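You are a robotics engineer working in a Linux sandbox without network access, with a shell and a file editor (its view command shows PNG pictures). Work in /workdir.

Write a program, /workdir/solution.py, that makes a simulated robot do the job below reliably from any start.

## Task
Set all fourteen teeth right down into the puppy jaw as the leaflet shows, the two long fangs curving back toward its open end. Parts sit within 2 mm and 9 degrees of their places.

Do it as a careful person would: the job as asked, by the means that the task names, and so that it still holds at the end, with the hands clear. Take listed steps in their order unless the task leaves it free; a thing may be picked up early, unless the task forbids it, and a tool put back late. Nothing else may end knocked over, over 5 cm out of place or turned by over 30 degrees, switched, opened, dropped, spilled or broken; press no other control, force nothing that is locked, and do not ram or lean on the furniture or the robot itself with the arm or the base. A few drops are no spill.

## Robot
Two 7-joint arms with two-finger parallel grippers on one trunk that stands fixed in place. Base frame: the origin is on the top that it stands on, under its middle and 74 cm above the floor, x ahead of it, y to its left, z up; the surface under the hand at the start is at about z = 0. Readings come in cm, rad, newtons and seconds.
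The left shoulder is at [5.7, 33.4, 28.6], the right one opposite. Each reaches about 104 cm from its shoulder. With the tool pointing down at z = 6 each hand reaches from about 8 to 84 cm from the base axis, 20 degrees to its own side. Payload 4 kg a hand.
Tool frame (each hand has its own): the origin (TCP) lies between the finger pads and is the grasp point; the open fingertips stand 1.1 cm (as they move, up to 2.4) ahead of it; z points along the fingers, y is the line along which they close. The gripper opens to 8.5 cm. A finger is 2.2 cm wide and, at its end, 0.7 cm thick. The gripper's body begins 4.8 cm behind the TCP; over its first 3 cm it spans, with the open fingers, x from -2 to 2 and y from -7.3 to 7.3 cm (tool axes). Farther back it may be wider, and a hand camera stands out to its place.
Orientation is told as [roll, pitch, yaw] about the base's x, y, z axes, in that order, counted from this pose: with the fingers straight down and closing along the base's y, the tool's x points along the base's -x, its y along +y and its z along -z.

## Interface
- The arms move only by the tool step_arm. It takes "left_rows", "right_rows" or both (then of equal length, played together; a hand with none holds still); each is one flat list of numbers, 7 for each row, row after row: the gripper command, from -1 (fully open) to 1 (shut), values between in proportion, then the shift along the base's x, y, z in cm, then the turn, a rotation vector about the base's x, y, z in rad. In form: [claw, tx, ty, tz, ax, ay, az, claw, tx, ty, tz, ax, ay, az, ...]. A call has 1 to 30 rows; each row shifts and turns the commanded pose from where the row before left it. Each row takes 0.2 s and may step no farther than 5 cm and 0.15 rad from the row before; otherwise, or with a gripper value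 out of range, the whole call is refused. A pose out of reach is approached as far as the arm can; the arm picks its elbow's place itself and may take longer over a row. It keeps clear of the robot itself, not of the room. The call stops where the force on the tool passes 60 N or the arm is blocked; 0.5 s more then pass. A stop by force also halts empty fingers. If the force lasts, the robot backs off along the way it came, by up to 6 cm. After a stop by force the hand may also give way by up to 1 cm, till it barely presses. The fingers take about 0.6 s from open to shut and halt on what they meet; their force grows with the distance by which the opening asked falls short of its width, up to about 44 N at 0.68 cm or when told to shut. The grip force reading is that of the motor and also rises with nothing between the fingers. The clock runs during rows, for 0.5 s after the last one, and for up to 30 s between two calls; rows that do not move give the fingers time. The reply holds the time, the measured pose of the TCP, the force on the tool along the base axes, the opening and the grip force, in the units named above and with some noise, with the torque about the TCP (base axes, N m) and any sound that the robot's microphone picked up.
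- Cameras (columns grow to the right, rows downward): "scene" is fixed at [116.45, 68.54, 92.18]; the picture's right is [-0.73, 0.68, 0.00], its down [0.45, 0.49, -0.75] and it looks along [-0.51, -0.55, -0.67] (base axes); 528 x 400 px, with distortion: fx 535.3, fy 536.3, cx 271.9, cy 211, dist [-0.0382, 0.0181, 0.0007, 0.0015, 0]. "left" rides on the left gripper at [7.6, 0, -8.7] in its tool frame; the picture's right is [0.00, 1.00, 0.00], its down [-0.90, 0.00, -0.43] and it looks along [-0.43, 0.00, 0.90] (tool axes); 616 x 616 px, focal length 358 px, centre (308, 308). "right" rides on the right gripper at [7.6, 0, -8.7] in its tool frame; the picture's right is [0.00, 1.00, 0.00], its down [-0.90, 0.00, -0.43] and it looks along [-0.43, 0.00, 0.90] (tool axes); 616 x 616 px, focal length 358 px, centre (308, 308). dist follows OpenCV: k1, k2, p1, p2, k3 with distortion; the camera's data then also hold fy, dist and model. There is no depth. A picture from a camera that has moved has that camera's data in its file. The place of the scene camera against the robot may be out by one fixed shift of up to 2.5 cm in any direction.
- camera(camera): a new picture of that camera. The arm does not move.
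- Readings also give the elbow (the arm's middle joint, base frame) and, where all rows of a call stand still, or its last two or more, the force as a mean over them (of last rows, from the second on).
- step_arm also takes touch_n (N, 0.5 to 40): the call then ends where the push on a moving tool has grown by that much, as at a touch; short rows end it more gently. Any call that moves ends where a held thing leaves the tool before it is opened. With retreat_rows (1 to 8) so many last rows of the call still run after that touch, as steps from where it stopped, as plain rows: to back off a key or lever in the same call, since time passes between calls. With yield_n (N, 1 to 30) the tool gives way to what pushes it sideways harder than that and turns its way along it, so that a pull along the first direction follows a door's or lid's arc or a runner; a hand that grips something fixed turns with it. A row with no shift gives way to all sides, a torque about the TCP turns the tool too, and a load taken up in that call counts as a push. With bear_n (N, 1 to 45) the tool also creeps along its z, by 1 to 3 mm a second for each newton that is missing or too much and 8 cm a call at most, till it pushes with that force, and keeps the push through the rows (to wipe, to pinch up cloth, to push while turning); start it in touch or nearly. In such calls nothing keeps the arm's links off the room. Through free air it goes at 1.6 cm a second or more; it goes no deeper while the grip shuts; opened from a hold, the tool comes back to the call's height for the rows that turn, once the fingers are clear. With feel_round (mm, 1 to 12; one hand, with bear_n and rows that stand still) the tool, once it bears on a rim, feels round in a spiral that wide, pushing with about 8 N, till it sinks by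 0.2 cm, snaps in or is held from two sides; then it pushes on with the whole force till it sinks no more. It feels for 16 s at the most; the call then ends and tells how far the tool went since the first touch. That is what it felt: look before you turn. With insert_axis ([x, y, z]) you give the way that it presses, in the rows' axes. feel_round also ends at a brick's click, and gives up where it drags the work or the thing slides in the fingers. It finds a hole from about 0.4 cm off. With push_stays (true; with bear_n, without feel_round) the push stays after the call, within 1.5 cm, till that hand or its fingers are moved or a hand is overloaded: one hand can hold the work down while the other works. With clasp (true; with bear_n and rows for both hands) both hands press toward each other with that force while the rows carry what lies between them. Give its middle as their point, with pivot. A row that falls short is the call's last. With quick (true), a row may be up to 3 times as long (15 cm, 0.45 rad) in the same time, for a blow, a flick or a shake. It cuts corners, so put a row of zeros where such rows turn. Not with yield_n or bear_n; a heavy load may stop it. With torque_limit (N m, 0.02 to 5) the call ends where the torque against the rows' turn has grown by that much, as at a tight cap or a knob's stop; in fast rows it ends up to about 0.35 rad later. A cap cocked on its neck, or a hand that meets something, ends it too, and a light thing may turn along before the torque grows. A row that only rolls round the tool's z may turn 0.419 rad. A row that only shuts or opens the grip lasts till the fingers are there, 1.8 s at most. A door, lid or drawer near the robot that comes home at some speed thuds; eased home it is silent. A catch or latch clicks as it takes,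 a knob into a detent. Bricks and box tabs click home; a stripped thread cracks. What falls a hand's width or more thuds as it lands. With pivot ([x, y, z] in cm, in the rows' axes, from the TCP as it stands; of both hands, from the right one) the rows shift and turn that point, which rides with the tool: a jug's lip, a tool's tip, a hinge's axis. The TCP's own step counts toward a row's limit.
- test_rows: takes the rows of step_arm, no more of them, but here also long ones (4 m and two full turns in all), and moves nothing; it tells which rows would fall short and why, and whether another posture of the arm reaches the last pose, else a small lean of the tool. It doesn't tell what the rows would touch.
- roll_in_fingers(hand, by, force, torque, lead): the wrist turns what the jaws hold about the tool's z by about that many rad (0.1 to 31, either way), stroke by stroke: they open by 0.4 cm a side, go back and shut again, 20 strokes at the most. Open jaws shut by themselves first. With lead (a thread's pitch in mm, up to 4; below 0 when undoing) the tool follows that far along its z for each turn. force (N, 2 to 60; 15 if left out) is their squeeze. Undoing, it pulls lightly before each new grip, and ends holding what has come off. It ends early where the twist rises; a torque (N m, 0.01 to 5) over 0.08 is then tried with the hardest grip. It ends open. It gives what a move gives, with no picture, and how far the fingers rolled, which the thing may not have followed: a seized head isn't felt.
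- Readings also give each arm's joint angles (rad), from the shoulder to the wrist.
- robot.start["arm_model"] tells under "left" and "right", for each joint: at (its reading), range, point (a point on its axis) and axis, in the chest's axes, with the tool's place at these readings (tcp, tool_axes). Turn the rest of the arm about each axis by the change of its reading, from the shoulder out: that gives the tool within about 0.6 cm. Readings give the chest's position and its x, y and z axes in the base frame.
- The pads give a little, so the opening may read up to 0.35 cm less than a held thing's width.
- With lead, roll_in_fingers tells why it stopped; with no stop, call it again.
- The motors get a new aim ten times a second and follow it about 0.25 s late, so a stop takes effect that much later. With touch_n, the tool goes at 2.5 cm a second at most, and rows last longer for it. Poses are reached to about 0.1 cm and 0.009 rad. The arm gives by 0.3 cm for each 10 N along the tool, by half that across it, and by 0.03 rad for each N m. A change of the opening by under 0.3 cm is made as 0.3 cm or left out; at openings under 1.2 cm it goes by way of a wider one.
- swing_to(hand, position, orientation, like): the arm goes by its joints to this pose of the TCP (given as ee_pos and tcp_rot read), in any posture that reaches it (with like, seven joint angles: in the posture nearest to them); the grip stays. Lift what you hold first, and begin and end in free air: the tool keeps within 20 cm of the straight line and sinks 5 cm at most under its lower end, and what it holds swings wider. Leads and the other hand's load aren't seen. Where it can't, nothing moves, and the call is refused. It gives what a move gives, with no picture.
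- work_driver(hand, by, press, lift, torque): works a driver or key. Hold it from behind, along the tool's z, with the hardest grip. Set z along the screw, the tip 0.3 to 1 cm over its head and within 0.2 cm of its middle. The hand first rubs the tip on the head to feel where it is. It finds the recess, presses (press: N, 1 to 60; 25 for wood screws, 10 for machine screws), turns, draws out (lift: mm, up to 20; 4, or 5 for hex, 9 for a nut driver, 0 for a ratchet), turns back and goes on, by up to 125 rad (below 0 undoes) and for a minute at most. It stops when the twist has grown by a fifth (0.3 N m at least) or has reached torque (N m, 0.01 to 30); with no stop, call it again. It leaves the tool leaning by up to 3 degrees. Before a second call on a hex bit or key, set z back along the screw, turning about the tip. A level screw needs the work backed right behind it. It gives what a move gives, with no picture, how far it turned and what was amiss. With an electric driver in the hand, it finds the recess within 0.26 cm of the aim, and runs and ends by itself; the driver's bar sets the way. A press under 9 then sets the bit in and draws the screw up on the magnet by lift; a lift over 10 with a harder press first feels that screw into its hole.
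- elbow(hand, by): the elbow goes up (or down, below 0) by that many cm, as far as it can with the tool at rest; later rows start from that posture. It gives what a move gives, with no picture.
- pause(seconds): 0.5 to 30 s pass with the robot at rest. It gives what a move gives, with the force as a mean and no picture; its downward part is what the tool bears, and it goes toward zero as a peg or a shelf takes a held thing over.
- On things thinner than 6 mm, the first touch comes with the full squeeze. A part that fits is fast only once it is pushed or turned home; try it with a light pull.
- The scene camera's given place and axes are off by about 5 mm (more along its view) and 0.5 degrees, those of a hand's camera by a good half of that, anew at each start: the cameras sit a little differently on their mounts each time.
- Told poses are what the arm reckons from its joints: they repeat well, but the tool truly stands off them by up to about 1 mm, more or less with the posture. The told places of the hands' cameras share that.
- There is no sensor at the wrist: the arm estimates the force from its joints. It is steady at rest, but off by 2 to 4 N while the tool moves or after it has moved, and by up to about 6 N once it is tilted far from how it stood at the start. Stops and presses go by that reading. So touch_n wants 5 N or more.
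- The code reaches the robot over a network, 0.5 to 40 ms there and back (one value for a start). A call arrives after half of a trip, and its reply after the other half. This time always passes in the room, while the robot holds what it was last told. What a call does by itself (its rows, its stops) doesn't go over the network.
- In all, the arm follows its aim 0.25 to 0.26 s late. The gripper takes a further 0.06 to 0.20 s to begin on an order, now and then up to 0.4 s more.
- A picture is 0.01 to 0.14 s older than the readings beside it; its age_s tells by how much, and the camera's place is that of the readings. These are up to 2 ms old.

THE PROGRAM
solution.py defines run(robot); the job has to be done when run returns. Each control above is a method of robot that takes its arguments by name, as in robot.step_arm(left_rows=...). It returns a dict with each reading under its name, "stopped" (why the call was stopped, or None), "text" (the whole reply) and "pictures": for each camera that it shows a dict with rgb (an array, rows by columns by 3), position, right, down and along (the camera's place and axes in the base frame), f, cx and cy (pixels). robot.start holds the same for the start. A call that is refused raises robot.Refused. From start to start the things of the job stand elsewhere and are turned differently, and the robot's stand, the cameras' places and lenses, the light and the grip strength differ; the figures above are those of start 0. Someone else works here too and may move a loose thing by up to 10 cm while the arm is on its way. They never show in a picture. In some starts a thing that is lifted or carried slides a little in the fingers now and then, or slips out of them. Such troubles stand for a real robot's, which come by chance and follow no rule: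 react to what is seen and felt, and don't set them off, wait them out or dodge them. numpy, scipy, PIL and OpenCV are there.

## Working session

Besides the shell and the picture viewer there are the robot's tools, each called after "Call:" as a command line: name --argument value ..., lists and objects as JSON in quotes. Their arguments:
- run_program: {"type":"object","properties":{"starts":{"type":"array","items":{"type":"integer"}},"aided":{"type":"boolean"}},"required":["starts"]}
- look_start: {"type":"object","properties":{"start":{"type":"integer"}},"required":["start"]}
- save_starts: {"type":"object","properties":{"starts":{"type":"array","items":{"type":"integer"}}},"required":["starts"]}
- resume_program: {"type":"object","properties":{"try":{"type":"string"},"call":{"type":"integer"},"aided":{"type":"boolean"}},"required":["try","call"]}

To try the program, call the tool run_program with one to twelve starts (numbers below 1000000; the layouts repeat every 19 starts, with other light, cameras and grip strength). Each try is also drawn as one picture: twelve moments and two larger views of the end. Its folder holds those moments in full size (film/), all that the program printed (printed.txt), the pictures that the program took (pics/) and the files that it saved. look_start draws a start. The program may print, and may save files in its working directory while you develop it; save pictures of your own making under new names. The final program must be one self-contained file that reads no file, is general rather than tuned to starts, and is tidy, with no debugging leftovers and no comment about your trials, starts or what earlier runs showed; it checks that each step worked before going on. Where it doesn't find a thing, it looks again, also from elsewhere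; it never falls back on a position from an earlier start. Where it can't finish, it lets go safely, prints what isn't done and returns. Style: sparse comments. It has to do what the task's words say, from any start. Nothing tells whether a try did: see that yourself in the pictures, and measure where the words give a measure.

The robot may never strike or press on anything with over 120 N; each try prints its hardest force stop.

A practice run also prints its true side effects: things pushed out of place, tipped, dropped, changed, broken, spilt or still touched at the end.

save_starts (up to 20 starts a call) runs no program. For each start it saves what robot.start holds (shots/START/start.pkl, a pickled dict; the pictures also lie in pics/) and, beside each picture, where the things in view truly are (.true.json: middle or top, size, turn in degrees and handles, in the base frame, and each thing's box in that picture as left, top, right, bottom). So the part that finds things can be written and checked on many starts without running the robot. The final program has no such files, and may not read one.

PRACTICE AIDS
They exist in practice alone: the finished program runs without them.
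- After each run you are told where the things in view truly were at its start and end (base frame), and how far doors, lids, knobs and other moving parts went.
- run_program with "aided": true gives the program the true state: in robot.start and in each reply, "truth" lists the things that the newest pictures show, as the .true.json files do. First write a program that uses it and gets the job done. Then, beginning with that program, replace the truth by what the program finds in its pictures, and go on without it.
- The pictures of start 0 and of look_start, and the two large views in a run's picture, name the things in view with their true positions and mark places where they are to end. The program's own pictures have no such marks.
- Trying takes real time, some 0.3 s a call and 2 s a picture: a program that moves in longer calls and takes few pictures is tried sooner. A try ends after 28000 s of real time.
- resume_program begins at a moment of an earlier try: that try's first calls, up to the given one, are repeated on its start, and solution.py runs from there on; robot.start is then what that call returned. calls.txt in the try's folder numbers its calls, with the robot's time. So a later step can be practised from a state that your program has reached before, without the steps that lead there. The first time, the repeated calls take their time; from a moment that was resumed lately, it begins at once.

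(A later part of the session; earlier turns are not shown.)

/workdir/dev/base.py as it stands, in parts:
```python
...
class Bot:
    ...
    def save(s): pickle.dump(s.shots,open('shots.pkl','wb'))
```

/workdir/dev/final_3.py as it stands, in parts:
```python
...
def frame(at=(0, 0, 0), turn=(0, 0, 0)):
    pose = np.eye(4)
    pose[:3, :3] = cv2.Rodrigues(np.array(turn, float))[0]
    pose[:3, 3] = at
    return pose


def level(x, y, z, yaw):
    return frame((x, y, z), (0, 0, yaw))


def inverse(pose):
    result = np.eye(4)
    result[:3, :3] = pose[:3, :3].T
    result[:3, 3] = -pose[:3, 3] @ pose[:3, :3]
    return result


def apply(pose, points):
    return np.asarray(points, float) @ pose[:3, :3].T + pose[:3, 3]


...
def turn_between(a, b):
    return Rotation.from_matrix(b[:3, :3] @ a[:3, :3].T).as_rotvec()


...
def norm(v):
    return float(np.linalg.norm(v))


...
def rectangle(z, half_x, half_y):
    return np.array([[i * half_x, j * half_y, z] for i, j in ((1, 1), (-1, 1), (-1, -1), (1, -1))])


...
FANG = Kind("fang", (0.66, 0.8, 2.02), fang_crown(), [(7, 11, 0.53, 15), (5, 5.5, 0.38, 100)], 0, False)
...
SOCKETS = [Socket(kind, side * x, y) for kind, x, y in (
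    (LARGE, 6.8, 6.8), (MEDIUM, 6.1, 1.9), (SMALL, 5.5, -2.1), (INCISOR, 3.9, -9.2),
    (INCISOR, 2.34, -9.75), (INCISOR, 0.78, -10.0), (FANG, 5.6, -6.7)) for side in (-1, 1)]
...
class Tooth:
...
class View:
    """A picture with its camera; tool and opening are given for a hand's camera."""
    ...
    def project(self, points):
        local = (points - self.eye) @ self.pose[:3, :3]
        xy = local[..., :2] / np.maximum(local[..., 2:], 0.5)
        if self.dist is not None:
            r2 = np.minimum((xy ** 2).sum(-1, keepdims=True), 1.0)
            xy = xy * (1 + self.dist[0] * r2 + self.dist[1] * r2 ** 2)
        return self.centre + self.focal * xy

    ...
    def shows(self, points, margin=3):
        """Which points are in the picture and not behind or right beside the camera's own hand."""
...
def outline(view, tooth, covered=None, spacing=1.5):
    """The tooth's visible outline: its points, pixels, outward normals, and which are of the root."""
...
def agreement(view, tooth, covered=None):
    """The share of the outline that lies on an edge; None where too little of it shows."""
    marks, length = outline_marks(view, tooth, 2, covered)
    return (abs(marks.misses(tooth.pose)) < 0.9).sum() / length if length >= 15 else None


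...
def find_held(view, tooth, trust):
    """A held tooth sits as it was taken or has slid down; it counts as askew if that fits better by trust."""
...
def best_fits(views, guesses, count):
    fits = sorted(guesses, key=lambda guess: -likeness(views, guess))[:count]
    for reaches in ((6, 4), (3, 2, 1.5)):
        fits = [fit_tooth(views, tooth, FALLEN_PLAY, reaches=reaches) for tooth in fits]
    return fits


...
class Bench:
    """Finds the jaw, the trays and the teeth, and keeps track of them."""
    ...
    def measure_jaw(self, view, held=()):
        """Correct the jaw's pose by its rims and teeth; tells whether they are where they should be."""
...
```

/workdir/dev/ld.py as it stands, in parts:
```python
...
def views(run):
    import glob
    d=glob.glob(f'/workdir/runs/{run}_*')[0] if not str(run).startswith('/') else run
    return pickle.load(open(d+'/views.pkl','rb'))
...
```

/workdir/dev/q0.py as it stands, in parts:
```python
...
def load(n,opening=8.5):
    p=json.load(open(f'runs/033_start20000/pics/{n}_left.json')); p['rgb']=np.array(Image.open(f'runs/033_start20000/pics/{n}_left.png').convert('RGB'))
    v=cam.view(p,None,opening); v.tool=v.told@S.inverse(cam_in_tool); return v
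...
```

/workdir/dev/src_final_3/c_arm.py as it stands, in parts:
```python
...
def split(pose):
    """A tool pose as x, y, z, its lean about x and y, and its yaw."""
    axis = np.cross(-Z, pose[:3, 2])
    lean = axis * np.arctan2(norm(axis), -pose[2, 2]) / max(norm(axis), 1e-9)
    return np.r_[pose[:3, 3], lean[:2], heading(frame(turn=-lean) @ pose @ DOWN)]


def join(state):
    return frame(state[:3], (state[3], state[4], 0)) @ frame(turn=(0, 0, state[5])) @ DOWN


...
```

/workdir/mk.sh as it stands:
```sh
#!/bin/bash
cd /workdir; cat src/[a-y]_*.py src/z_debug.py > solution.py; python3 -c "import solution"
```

View /workdir/dev/s31014.png

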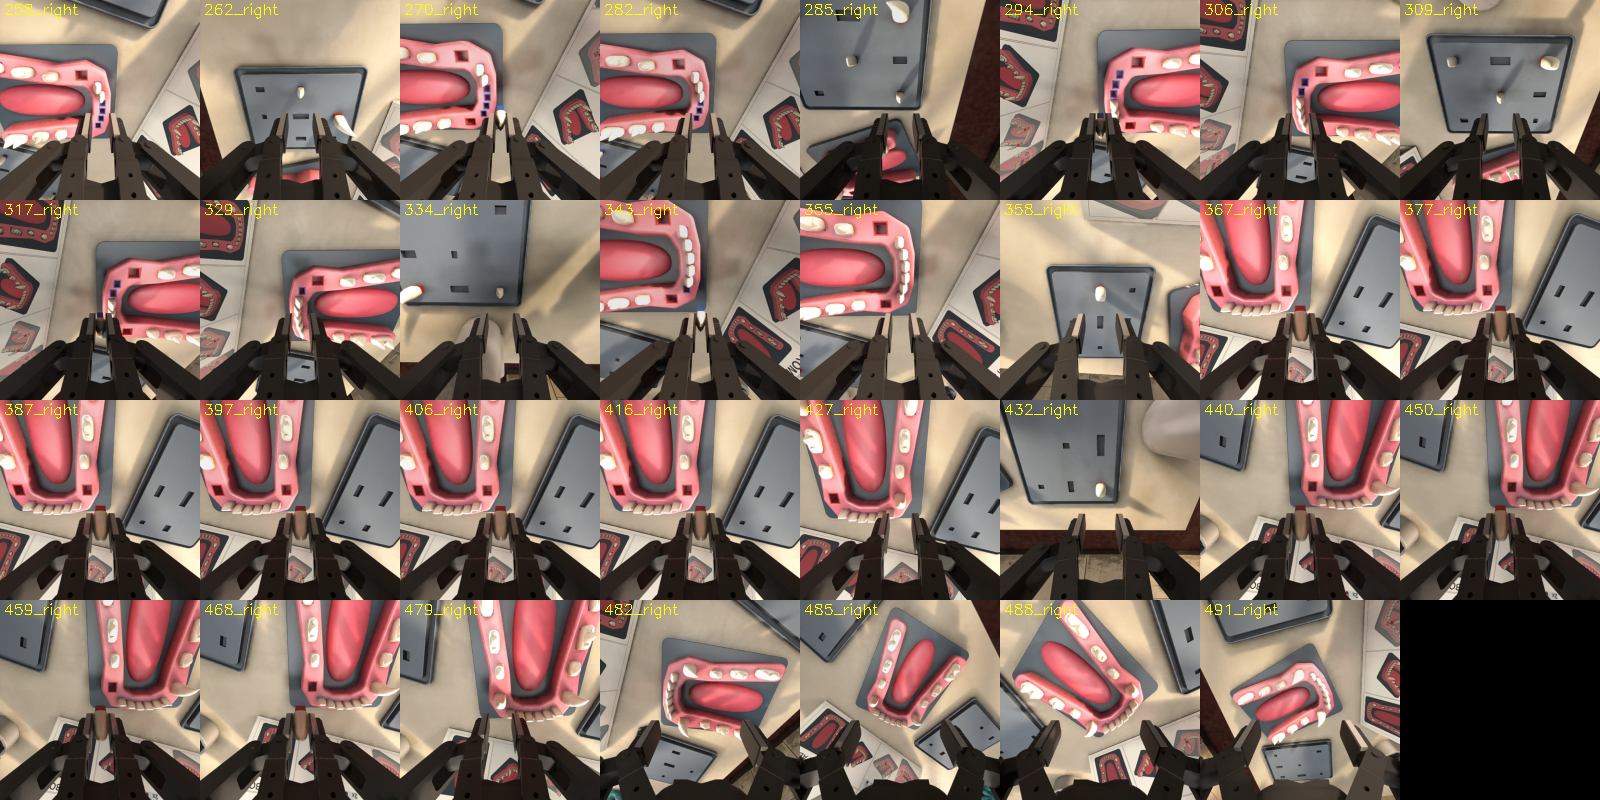

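```bash
cd /workdir && python3 - <<'EOF'
import glob,re
for pat in ('023','024','025','033','037','038'):
    out=[]
    for d in sorted(glob.glob(f'runs/{pat}_*')):
        L=[l.split() for l in open(d+'/calls.txt')]
        s=''.join({'camera':'C','step_arm':'.','test_rows':'t','elbow':'','swing_to':''}.get(l[3],'?') for l in L)
        teeth=[len(m.group(0).split('C'))-4 for m in re.finditer(r't\.+C(\.{6,}C){2,}',s)]
        if any(teeth) or len(teeth)!=14: out.append((d.split('start')[1],''.join(map(str,teeth))))
    print(pat,len(glob.glob(f'runs/{pat}_*')),out)
EOF
./mk.sh
```

```text
023 10 []
024 9 [('1012', '00010000000000')]
025 12 [('815523', '060000000000000'), ('904471', '0000000000000')]
033 12 []
037 12 [('31000', '00000000000010')]
038 12 [('31014', '00000000000053'), ('31016', '00010000000000'), ('512888', '00000000000010')]
```

Call:
run_program --starts '[31014]' --aided true

```text
start 31014: the program ran to its end; ended at 543 s after 388 calls; force stops 0; side effects: none; picture: runs/039_start31014/film.png
truly, at the start (base frame, cm): puppy jaw middle [38.8, 4.2, 2.2], turned -24.0 degrees; incisor tooth middle [62.3, -18.4, 2.6], turned 140.0 degrees; incisor tooth middle [48.2, -16.4, 2.6], turned 140.0 degrees; incisor tooth middle [62.5, -8.8, 2.6], turned 140.0 degrees; canine tooth middle [52.7, -20.4, 4.1], turned 140.0 degrees; small cheek tooth middle [67.1, -12.6, 2.6], turned 140.0 degrees; medium cheek tooth middle [53.1, -10.7, 2.8], turned 140.0 degrees; large cheek tooth middle [57.7, -14.5, 2.9], turned 140.0 degrees; incisor tooth middle [30.3, 23.9, 2.6], turned 135.0 degrees; incisor tooth middle [20.8, 22.8, 2.6], turned 135.0 degrees; incisor tooth middle [11.2, 21.6, 2.6], turned 135.0 degrees; canine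 tooth middle [21.7, 32.2, 4.1], turned 135.0 degrees; small cheek tooth middle [19.8, 13.2, 2.6], turned 135.0 degrees; medium cheek tooth middle [26.1, 28.1, 2.8], turned 135.0 degrees; large cheek tooth middle [16.5, 27.0, 2.9], turned 135.0 degrees; puppy jaw leaflet middle [25.6, -23.8, 13.3], turned 138.0 degrees
truly, at the end (base frame, cm): puppy jaw middle [38.8, 4.2, 2.2], turned -24.0 degrees; incisor tooth middle [35.5, -5.1, 4.7], turned 156.0 degrees; incisor tooth middle [38.6, -5.7, 4.7], turned 157.0 degrees; incisor tooth middle [37.0, -5.5, 4.7], turned 156.0 degrees; canine tooth middle [41.3, -3.9, 5.8], turned -23.0 degrees; small cheek tooth middle [43.0, 0.2, 4.7], turned 156.0 degrees; medium cheek tooth middle [45.1, 3.6, 4.9], turned 156.0 degrees; large cheek tooth middle [47.8, 7.9, 5.0], turned 157.0 degrees; incisor tooth middle [34.1, -4.5, 4.7], turned 156.0 degrees; incisor tooth middle [32.8, -3.6, 4.7], turned 156.0 degrees; incisor tooth middle [31.5, -2.5, 4.7], turned 156.0 degrees; canine tooth middle [31.0, 0.6, 5.8], turned -24.0 degrees; small cheek tooth middle [32.9, 4.7, 4.7], turned 156.0 degrees; medium cheek tooth middle [34.0, 8.5, 4.9], turned 156.0 degrees; large cheek tooth middle [35.3, 13.3, 5.0], turned 156.0 degrees
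```

```bash
cd /workdir && cp dev/final_3.py solution.py; d=$(ls -d runs/*_start31014 | tail -1); echo $d; sed -n '/^fang/,$p' $d/log.txt | cut -c1-170 | head -60
```

```text
runs/039_start31014
fang right 5.60 [ 52.81 -20.33   5.33   0.01   0.     0.89] [41.25 -4.02  7.06  0.   -0.   -1.98] 451.90
[view 56]  tooth [ 52.83 -20.16   0.63] [ 0.04  0.12 -0.  ] 140.60 1.00
  grip 1.84 1.83 [-0.5  0.3  1.5]
[view 57]  held 1.84 [ 0.1  -0.05  0.13] [-0.17 -1.01 -0.02] 0.79
     truth-est [0.02 0.06 0.13]  jaw 10 of 2 + 9 [38.77  4.34  4.38] -23.52
  in [ 0.03 -0.06 -0.12] [-0.8 -0.7  5.6] 1.84
[view 58]  jaw 12 of 1 + 12 [38.78  4.34  4.37] -23.48
  seated -0.12 0.86 0.24
fang right -5.60 [21.81 32.25  5.38  0.01 -0.01  0.8 ] [30.97  0.43  7.05  0.    0.   -1.98] 486.90
[view 59]  tooth [21.87 32.28  0.69] [ 0.02 -0.03  0.  ] 135.56 1.00
  grip 1.84 1.83 [-0.3 -0.8  1. ]
[view 60]  held 1.84 [ 0.1  -0.05  0.09] [ 0.14 -0.19  0.03] 0.72
     truth-est [0.   0.05 0.14]  jaw 10 of 1 + 12 [38.8   4.35  4.32] -23.50
  in [-0.02  0.   -0.04] [-0.4 -1.   4.3] 1.84
[view 61]  jaw 10 of 0 + 13 [38.81  4.32  4.31] -23.54
  seated -0.01 0.97 0.06
[view 62]
[view 63]
[view 64]
[view 65]  jaw 10 of 0 + 14 [38.76  4.31  4.39] -23.55
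  jaw 13 of 0 + 13 [38.79  4.31  4.35] -23.54
  jaw 14 of 0 + 14 [38.78  4.35  4.4 ] -23.46
  jaw 11 of 0 + 11 [38.74  4.32  4.43] -23.42
  socket large cheek tooth -6.80 4 0 0.94 0.04 0.96
  socket large cheek tooth 6.80 4 0 0.82 -0.01 0.95
  socket medium cheek tooth -6.10 4 0 0.91 0.02 0.98
  socket medium cheek tooth 6.10 4 0 0.84 0.00 1.00
  socket small cheek tooth -5.50 4 0 0.91 0.08 0.98
  socket small cheek tooth 5.50 4 0 0.84 0.05 0.99
  socket incisor -3.90 4 0 0.89 0.05 0.92
  socket incisor 3.90 4 0 0.87 -0.03 0.38
  socket incisor -2.34 4 0 0.90 0.03 0.93
  socket incisor 2.34 4 0 0.91 0.00 0.69
  socket incisor -0.78 4 0 0.85 0.04 0.79
  socket incisor 0.78 4 0 0.89 -0.06 0.76
  socket fang -5.60 4 0 0.78 -0.03 0.85
  socket fang 5.60 4 0 0.87 -0.07 0.22
cpu 25 s, 66 views
```

```bash
cd /workdir && cat > dev/u4.py <<'EOF'
import sys, pickle, glob, importlib.util
import numpy as np
def mod(n,f):
    spec=importlib.util.spec_from_file_location(n,f); S=importlib.util.module_from_spec(spec); sys.modules[n]=S; spec.loader.exec_module(S); return S
A=mod('A','dev/final_2.py'); B=mod('B',sys.argv[1])
np.set_printoptions(precision=3, suppress=True, linewidth=200)
rng=np.random.default_rng(0); rows=[]
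for d in sorted(glob.glob('runs/*/records.pkl')):
    d=d[:-11]
    R=[r for r in pickle.load(open(d+'records.pkl','rb')) if A.SOCKETS[r['socket']].kind is A.FANG and not r['knocked']]
    if not R: continue
    V=pickle.load(open(d+'views.pkl','rb')); T=pickle.load(open(d+'truths.pkl','rb'))
    for r in R:
        if r['view']>=len(V): continue
        x=V[r['view']]
        if x['tool'] is None or not 0.5<x['opening']<2.2: continue
        vs=[S.View(**x) for S in (A,B)]
        res=[]
        for trial in range(4):
            held=r['held'] if trial==0 else A.frame(rng.normal(0,0.05,3),rng.normal(0,0.006,3))@r['held']
            ts=[S.find_held(v,S.Tooth(S.FANG,v.tool@held,False),0.3) for S,v in zip((A,B),vs)]
            res.append([(A.inverse(x['tool'])@t.pose)[:3,3] for t in ts])
        res=np.array(res)
        diff=abs(res[:,0]-res[:,1]).max(0); rows.append(np.r_[diff,np.ptp(res[:,0],axis=0),np.ptp(res[:,1],axis=0)])
        if diff.max()>0.02 or '31014' in d: print(d[5:],r['view'],'diff',diff,'spread old',np.ptp(res[:,0],axis=0),'new',np.ptp(res[:,1],axis=0))
rows=np.array(rows); print(len(rows),'mean',rows.mean(0),'max',rows.max(0))
EOF
time python3 dev/u4.py dev/final_3.py
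```

```text
019_start30/ 55 diff [0.022 0.001 0.036] spread old [0.065 0.02  0.114] new [0.065 0.02  0.114]
019_start43/ 48 diff [0.026 0.011 0.045] spread old [0.026 0.008 0.046] new [0.025 0.01  0.052]
022_start21/ 148 diff [0.017 0.001 0.03 ] spread old [0.048 0.017 0.09 ] new [0.048 0.017 0.095]
039_start31014/ 57 diff [0. 0. 0.] spread old [0.14  0.013 0.263] new [0.14  0.013 0.263]
039_start31014/ 60 diff [0. 0. 0.] spread old [0.028 0.01  0.065] new [0.028 0.01  0.065]
81 mean [0.001 0.    0.002 0.059 0.025 0.103 0.058 0.025 0.104] max [0.026 0.011 0.045 0.236 0.281 0.409 0.236 0.281 0.409]
real	1m18.551s
user	1m12.167s
sys	0m3.538s
```

```bash
cd /workdir && cat > dev/u5.py <<'EOF'
import sys, pickle, json, glob, importlib.util
import numpy as np, cv2
from PIL import Image
def mod(n,f):
    spec=importlib.util.spec_from_file_location(n,f); S=importlib.util.module_from_spec(spec); sys.modules[n]=S; spec.loader.exec_module(S); return S
A=mod('A','dev/final_2.py'); B=mod('B',sys.argv[1])
np.set_printoptions(precision=3, suppress=True, linewidth=200)
V=pickle.load(open('runs/039_start31014/views.pkl','rb')); R=pickle.load(open('runs/039_start31014/records.pkl','rb'))
x=V[57]; cam_in_tool=A.inverse(x['tool'])@A.View(**x).told
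tiles=[]
for n,rec in [(n,R[-2]) for n in (367,377,387,397,406,416)]+[(n,R[-1]) for n in (440,450,459,468)]:
    p=json.load(open(f'runs/038_start31014/pics/{n}_right.json')); p['rgb']=np.array(Image.open(f'runs/038_start31014/pics/{n}_right.png').convert('RGB'))
    line=[];col=[]
    for S in (A,B):
        v=S.View(p,x['gains'],x['mount'],None,1.84); v.tool=v.told@S.inverse(cam_in_tool)
        t=S.find_held(v,S.Tooth(S.FANG,v.tool@rec['held'],False),0.3 if n in (367,440) else 0.15)
        now=S.inverse(v.tool)@t.pose
        b=S.Bench.__new__(S.Bench); b.jaw=rec['jaw'].copy(); b.filled={S.SOCKETS[i]:f for i,f in rec['filled']}
        ok=b.measure_jaw(v,[t]); m=S.apply(b.jaw,S.SOCKETS[rec['socket']].mouth)
        line+=[(now-rec['held'])[:3,3],np.degrees(S.turn_between(rec['held'],now)).round(1),round(S.agreement(v,t),2)]
        c=v.project(t.root); M=np.array([[6,0,160-6*c[0]],[0,6,120-6*c[1]]])
        im=np.clip(cv2.warpAffine(v.rgb*1.4,M,(320,400),flags=cv2.INTER_CUBIC),0,255).astype(np.uint8)
        for q in S.outline(v,t)[1]: cv2.circle(im,tuple((M@np.r_[q,1]).round().astype(int)),1,(0,255,0),-1)
        col.append(im)
    print(n,*line,ok,m,'tool',v.tool[:3,3])
    tiles.append(np.vstack(col))
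Image.fromarray(np.hstack([tiles[i] for i in (0,1,5,6,9)])).save('dev/u5.png')
EOF
python3 dev/u5.py dev/final_3.py
```

```text
367 [ 0.112 -0.087  0.003] [ 0.4 -0.1 -0. ] 0.58 [ 0.112 -0.087  0.003] [ 0.4 -0.1 -0. ] 0.58 True [41.225 -4.059  4.365] tool [42.804 -6.066 13.363]
377 [ 0.138 -0.076 -0.027] [ 0.1  0.5 -0.2] 0.66 [ 0.138 -0.076 -0.027] [ 0.1  0.5 -0.2] 0.66 True [41.233 -4.053  4.378] tool [42.778 -6.05  13.587]
387 [ 0.125 -0.047 -0.006] [-0.8  0.2 -0.2] 0.67 [ 0.125 -0.047 -0.006] [-0.8  0.2 -0.2] 0.67 True [41.208 -4.059  4.386] tool [42.748 -6.054 13.581]
397 [-0.038 -0.056  0.076] [-0.  -3.3 -0.2] 0.78 [-0.038 -0.056  0.076] [-0.  -3.3 -0.2] 0.78 True [41.236 -4.035  4.362] tool [42.826 -6.123 13.547]
406 [-0.023 -0.052  0.052] [-0.2 -3.4 -0.5] 0.76 [-0.023 -0.052  0.052] [-0.2 -3.4 -0.5] 0.76 True [41.217 -4.052  4.376] tool [42.747 -6.042 13.453]
416 [-0.147 -0.06   0.024] [ 0.1 -5.5 -0.2] 0.77 [-0.147 -0.06   0.024] [ 0.1 -5.5 -0.2] 0.77 True [41.229 -4.072  4.382] tool [42.742 -6.075 13.568]
440 [ 0.138 -0.044  0.072] [-0.1 -0.1  0. ] 0.61 [ 0.138 -0.044  0.072] [-0.1 -0.1  0. ] 0.61 True [30.995  0.414  4.302] tool [28.464  0.134 15.14 ]
450 [ 0.057 -0.047  0.121] [ 0.1 -1.9  0.1] 0.85 [ 0.057 -0.047  0.121] [ 0.1 -1.9  0.1] 0.85 True [30.991  0.435  4.288] tool [28.582  0.175 15.111]
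459 [ 0.03  -0.047  0.111] [ 0.  -2.6 -0.1] 0.81 [ 0.03  -0.047  0.111] [ 0.  -2.6 -0.1] 0.81 True [31.02   0.423  4.307] tool [28.553  0.193 15.122]
468 [ 0.035 -0.049  0.066] [ 0.2 -3.2  0.2] 0.83 [ 0.035 -0.049  0.066] [ 0.2 -3.2  0.2] 0.83 True [30.988  0.465  4.293] tool [28.489  0.149 15.157]
```

View /workdir/dev/u5.png

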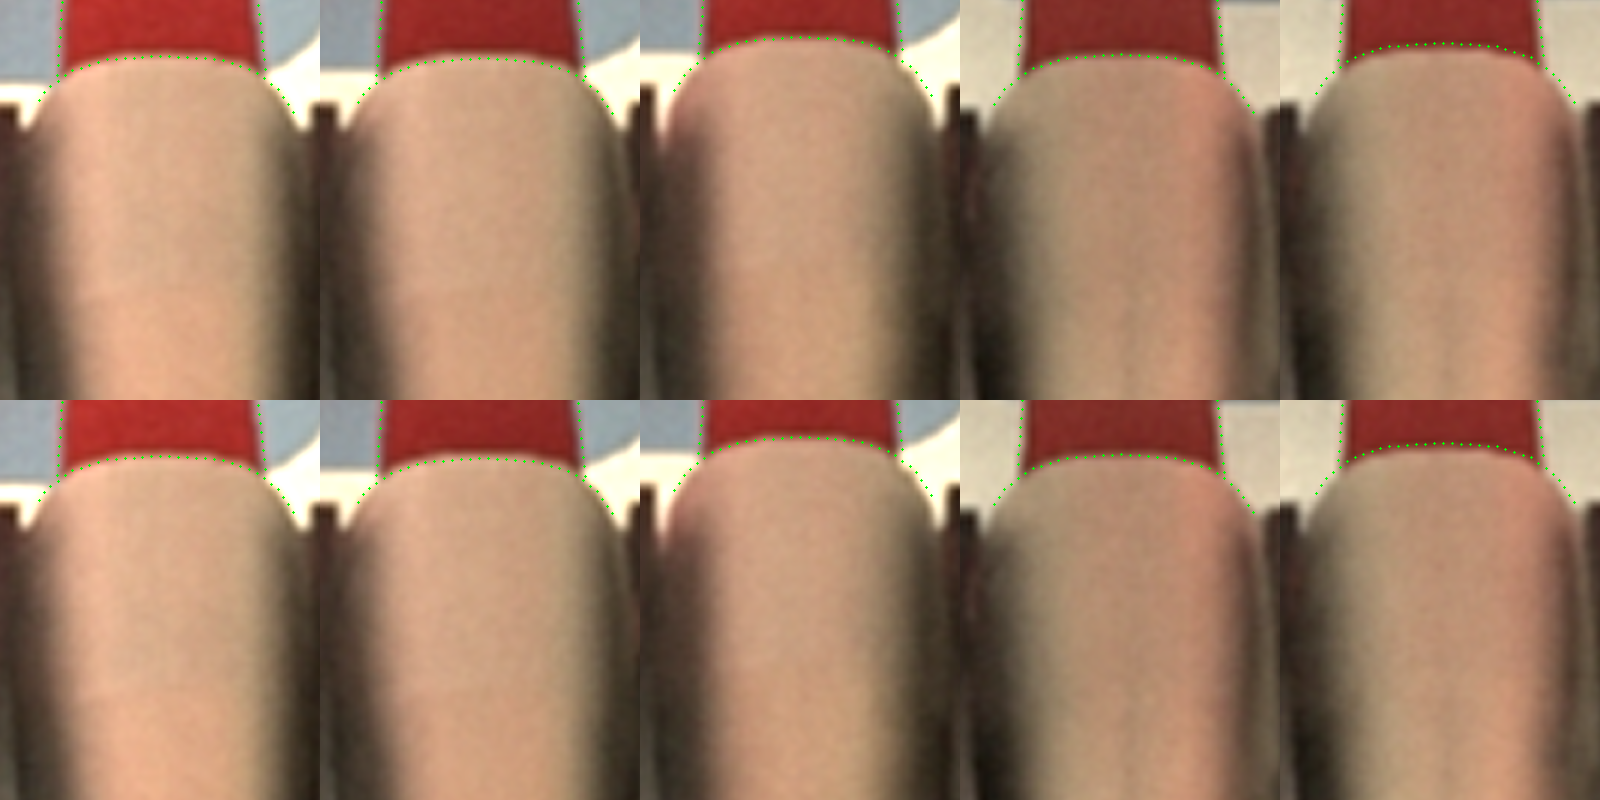

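```bash
cd /workdir && cat > dev/u6.py <<'EOF'
import sys, pickle, glob, re, importlib.util, collections
import numpy as np
def mod(n,f):
    spec=importlib.util.spec_from_file_location(n,f); S=importlib.util.module_from_spec(spec); sys.modules[n]=S; spec.loader.exec_module(S); return S
S=mod('S',sys.argv[1])
np.set_printoptions(precision=3, suppress=True, linewidth=200)
G=collections.defaultdict(list)
for d in sorted(glob.glob('runs/03[0-9]*/records.pkl')+glob.glob('runs/022*/records.pkl')):
    d=d[:-11]
    R=[r for r in pickle.load(open(d+'records.pkl','rb')) if not r['knocked']]
    V=pickle.load(open(d+'views.pkl','rb')); T=pickle.load(open(d+'truths.pkl','rb'))
    for r in R:
        kind=S.SOCKETS[r['socket']].kind
        if r['view']>=len(V) or kind not in (S.FANG,S.MEDIUM): continue
        x=V[r['view']]
        if x['tool'] is None or not 0.5<x['opening']<2.2: continue
        v=S.View(**x); t=S.find_held(v,S.Tooth(kind,v.tool@r['held'],False),0.3)
        now=S.inverse(v.tool)@t.pose
        ts=[q for q in T[r['view']] or [] if 'tooth' in q['name']]; js=[q for q in T[r['view']] or [] if q['name']=='puppy jaw']
        if not ts or not js: continue
        p=kind.points; mid=(p.max(0)+p.min(0))/2
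        c=S.apply(t.pose,mid); q=min(ts,key=lambda q:S.norm(np.array(q['centre'])-c))
        b=S.Bench.__new__(S.Bench); b.jaw=r['jaw'].copy(); b.filled={S.SOCKETS[i]:f for i,f in r['filled']}
        if not b.measure_jaw(v,[t]): continue
        so=S.SOCKETS[r['socket']]
        je=S.apply(S.level(*js[0]['centre'][:2],4.4,np.radians(js[0]['yaw'])),so.mouth)-S.apply(b.jaw,so.mouth)
        Rt=v.tool[:3,:3]
        e_fit=(np.array(q['centre'])-c-je)@Rt; e_prior=(np.array(q['centre'])-S.apply(v.tool@r['held'],mid)-je)@Rt
        side=int(np.sign(r['held'][0,1])) if kind is S.FANG else 0
        G[kind.name,side].append(np.r_[(now-r['held'])[:3,3],np.degrees(S.turn_between(r['held'],now))[1],e_fit,e_prior,S.agreement(v,t) or 0])
for k,a in sorted(G.items()):
    a=np.array(a); print(k,len(a),'\n  now-held, tip | true-fit | true-prior | share\n  mean',a.mean(0),'\n  sd  ',a.std(0))
print(T[r['view']][:3])
EOF
time python3 dev/u6.py dev/final_3.py
```

```text
('fang', -1) 34 
  now-held, tip | true-fit | true-prior | share
  mean [-0.023 -0.006  0.029 -0.168 -0.119 -0.03  -0.02  -0.131 -0.035  0.006  0.813] 
  sd   [0.061 0.047 0.047 0.37  0.06  0.053 0.073 0.072 0.067 0.095 0.108]
('fang', 1) 7 
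  now-held, tip | true-fit | true-prior | share
  mean [ 0.032 -0.043  0.084 -0.354  0.189  0.009 -0.068  0.241 -0.024  0.017  0.757] 
  sd   [0.117 0.064 0.029 0.385 0.042 0.046 0.054 0.11  0.078 0.032 0.067]
('medium cheek tooth', 0) 53 
  now-held, tip | true-fit | true-prior | share
  mean [ 0.     0.002  0.033 -0.055 -0.075 -0.012 -0.002 -0.073 -0.007  0.031  0.886] 
  sd   [0.037 0.044 0.029 0.185 0.085 0.041 0.049 0.095 0.057 0.057 0.071]
[{'name': 'puppy jaw', 'centre': [38.8, 4.2, 2.2], 'size': [20.0, 25.0, 4.4], 'yaw': -24.0, 'tilt': 0, 'foot_top_z': [0.0, 4.4]}, {'name': 'incisor tooth', 'centre': [35.5, -5.1, 4.7], 'size': [1.4, 1.2, 3.8], 'yaw': 156.0, 'tilt': 0, 'foot_top_z': [2.8, 6.6]}, {'name': 'incisor tooth', 'centre': [38.6, -5.7, 4.7], 'size': [1.4, 1.2, 3.8], 'yaw': 157.0, 'tilt': 0, 'foot_top_z': [2.8, 6.6]}]
real	0m17.590s
user	0m15.557s
sys	0m1.189s
```

```bash
cd /workdir && cat > dev/u7.py <<'EOF'
import sys, pickle, glob, re, importlib.util, collections
import numpy as np, cv2
from PIL import Image
def mod(n,f):
    spec=importlib.util.spec_from_file_location(n,f); S=importlib.util.module_from_spec(spec); sys.modules[n]=S; spec.loader.exec_module(S); return S
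S=mod('S',sys.argv[1])
np.set_printoptions(precision=3, suppress=True, linewidth=200)
sets=[]
for d in sorted(glob.glob('runs/036*/')):
    V=pickle.load(open(d+'views.pkl','rb')); T=pickle.load(open(d+'truths.pkl','rb'))
    for m in re.finditer(r'\[view (\d+)\]\s*fallen fang \[([^\]]*)\] \[([^\]]*)\] (\S+) (\S+)',open(d+'log.txt').read()):
        if float(m[4])<2: continue
        i=int(m[1]); mid=np.array(m[2].split(),float); up=np.array(m[3].split(),float)
        vs=[S.View(**x) for x in V[i-2:i+1]]
        if not all(v.shows(mid[None]).all() and S.norm(v.eye-mid)<30 for v in vs): continue
        best=[]
        # third row of the rotation is known; try the headings
        r=S.Rotation.align_vectors([[0,0,1]],[up])[0].as_matrix()
        g=[]
        for yaw in np.arange(0,2*np.pi,0.1):
            P=S.level(*mid,yaw); P[:3,:3]=P[:3,:3]@r; g.append(S.Tooth(S.FANG,P@S.frame((0,0,-S.FANG.top/2)),False))
        t=S.best_fits(vs,g,1)[0]
        sets.append((V[i-2:i+1],t.pose)); 
        q=[q for q in T[i] or [] if 'canine' in q['name']]
        if q and len(sets)<4: print(q[0])
pickle.dump(sets,open('dev/fangsets.pkl','wb')); print(len(sets))
def tile(v,t,z=4.5):
    c=v.project(t.middle); M=np.array([[z,0,270-z*c[0]],[0,z,270-z*c[1]]])
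    im=np.clip(cv2.warpAffine(v.rgb,M,(540,540),flags=cv2.INTER_CUBIC),0,255).astype(np.uint8)
    for q in S.outline(v,t)[1]: cv2.circle(im,tuple((M@np.r_[q,1]).round().astype(int)),1,(0,160,0),-1)
    return im
rows=[np.hstack([tile(S.View(**x),S.Tooth(S.FANG,p,False)) for x in xs]) for xs,p in (sets[1],sets[2])]
Image.fromarray(np.vstack(rows)).save('dev/u7.png')
EOF
time python3 dev/u7.py dev/final_3.py
```

```text
{'name': 'canine tooth', 'centre': [37.3, -19.4, 4.1], 'size': [1.8, 2.5, 6.8], 'yaw': 89.0, 'tilt': 0, 'foot_top_z': [0.7, 7.5]}
{'name': 'canine tooth', 'centre': [37.3, -19.4, 4.1], 'size': [1.8, 2.5, 6.8], 'yaw': 89.0, 'tilt': 0, 'foot_top_z': [0.7, 7.5]}
{'name': 'canine tooth', 'centre': [38.2, -19.1, 4.1], 'size': [1.8, 2.5, 6.8], 'yaw': 92.0, 'tilt': 0, 'foot_top_z': [0.7, 7.5]}
37
real	0m17.781s
user	0m16.636s
sys	0m0.658s
```

View /workdir/dev/u7.png

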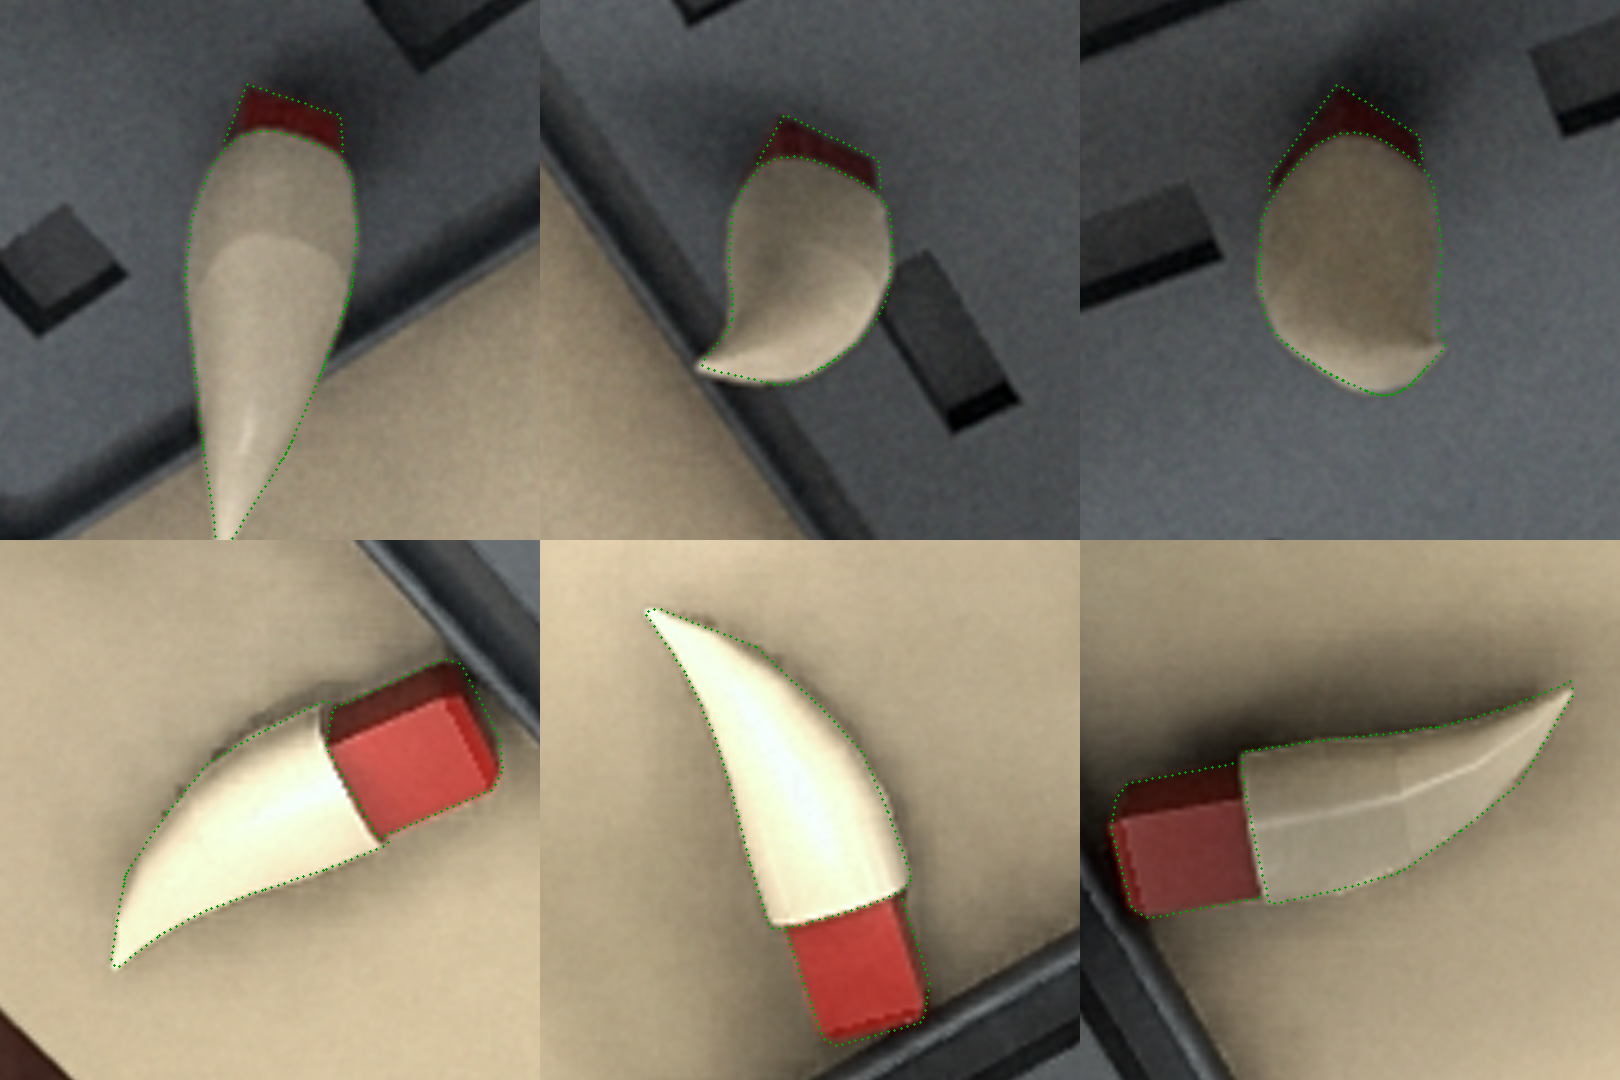

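```bash
cd /workdir && cat > dev/u8.py <<'EOF'
import sys, pickle, json, glob, importlib.util
import numpy as np, cv2
from PIL import Image
def mod(n,f):
    spec=importlib.util.spec_from_file_location(n,f); S=importlib.util.module_from_spec(spec); sys.modules[n]=S; spec.loader.exec_module(S); return S
S=mod('S',sys.argv[1])
np.set_printoptions(precision=3, suppress=True, linewidth=200)
V=pickle.load(open('runs/039_start31014/views.pkl','rb')); R=pickle.load(open('runs/039_start31014/records.pkl','rb'))
x=V[57]; cam_in_tool=S.inverse(x['tool'])@S.View(**x).told
tiles=[]
def pic(n):
    p=json.load(open(f'runs/038_start31014/pics/{n}_right.json')); p['rgb']=np.array(Image.open(f'runs/038_start31014/pics/{n}_right.png').convert('RGB')); return p
for p,rec in [(pic(367),R[-2]),(pic(440),R[-1]),(V[57]['picture'],R[-2])]:
    v=S.View(p,x['gains'],x['mount'],None,1.84); v.tool=v.told@S.inverse(cam_in_tool)
    t=S.find_held(v,S.Tooth(S.FANG,v.tool@rec['held'],False),0.3)
    b=S.Bench.__new__(S.Bench); b.jaw=rec['jaw'].copy(); b.filled={S.SOCKETS[i]:f for i,f in rec['filled']}
    b.measure_jaw(v,[t]); so=S.SOCKETS[rec['socket']]
    col=[]
    for c,pts,z in ((v.project(t.root)+(0,8),S.outline(v,t)[1],6),(v.project(S.apply(b.jaw,so.mouth)),v.project(S.apply(b.jaw,np.vstack([S.rectangle(0,0.677+o,0.817+o) for o in (0,S.RIM)])+so.mouth)),8)):
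        M=np.array([[z,0,250-z*c[0]],[0,z,250-z*c[1]]])
        im=np.clip(cv2.warpAffine(v.rgb*1.3,M,(500,500),flags=cv2.INTER_CUBIC),0,255).astype(np.uint8)
        for q in pts: cv2.circle(im,tuple((M@np.r_[q,1]).round().astype(int)),1+(z==8),(0,255,0),-1)
        col.append(im)
    tiles.append(np.vstack(col))
Image.fromarray(np.hstack(tiles)).save('dev/u8.png')
EOF
python3 dev/u8.py dev/final_3.py
```

```text
(no output)
```

View /workdir/dev/u8.png

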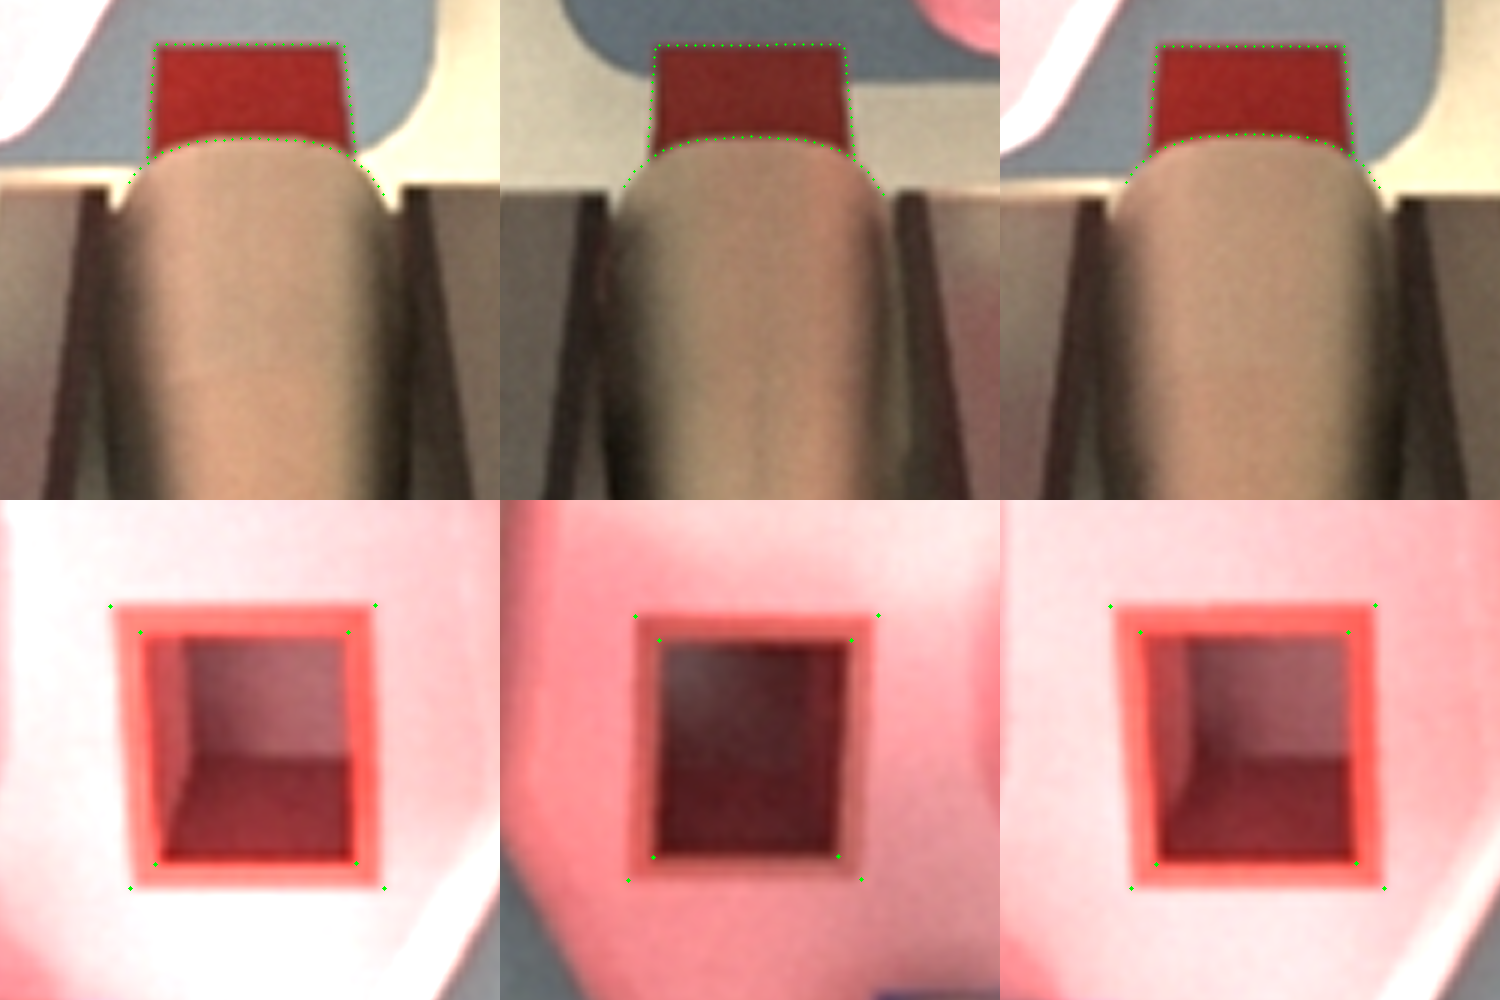

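```bash
cd /workdir && md5sum solution.py dev/final_3.py && python3 -c "import ast;ast.parse(open('solution.py').read());print('ok')" && wc -l solution.py && grep -n -E "open\(|truth|pickle|imwrite|\.save|np\.load|start ?0|trial|debug|DEBUG" solution.py; grep -n "#" solution.py | head -60
```

```text
96340e22896e39e15ab1788341a02e11  solution.py
96340e22896e39e15ab1788341a02e11  dev/final_3.py
ok
1825 solution.py
15:# ---------------------------------------------------------------- geometry
71:# ---------------------------------------------------------------- the parts
72:# A tooth's origin is the tip of its root, z up, y toward the jaw's open end.
111:    root: tuple        # half width, half length, height
112:    crown: list        # convex pieces
113:    colours: list      # of the root: hue and its spread in degrees, least saturation and brightness
114:    close_along: int   # the axis that the fingers close along at the jaw
115:    two_way: bool      # the same after half a turn
184:# The jaw's origin is in the plane of the gum's top, y toward its open end.
197:    sunk: bool = True   # its root stands in a hole
221:# ---------------------------------------------------------------- the hand
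225:EMPTY = 0.2   # fingers that shut farther hold nothing
227:                   for side in (-1, 1)])   # camera, palm and fingertips
263:# ---------------------------------------------------------------- pictures
390:# ---------------------------------------------------------------- fitting poses
560:    if norm(sight[:2]) > 0.3 * norm(sight):   # from straight above a slide does not show
633:# ---------------------------------------------------------------- jaw and trays
792:# ---------------------------------------------------------------- teeth on a tray
846:# ---------------------------------------------------------------- the arms
882:        self.load = None   # the held tooth, in the tool's frame
1069:# ---------------------------------------------------------------- what stands where
1083:        self.filled = {}   # socket: the half turn of its tooth
1180:    # ---- the jaw
1276:    # ---- the teeth
1382:# ---------------------------------------------------------------- planning
1384:WIDE, NARROW = SPARES = 1.6, 0.7   # the opening beyond a tooth's width
1390:    pose: np.ndarray   # the tool in the tooth's frame
1401:    goal: np.ndarray        # the tooth's pose, in the jaw's frame if it goes into a socket
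1484:        self.tried = []   # the tool's poses at earlier grasps
1605:# ---------------------------------------------------------------- the job
1607:# Tries at a socket: the shift along the tool's x and y, and the turn about the root.
1707:            if depth - 0.1 < short < depth + 0.8:   # on the rim: that tells how low the root hangs
```

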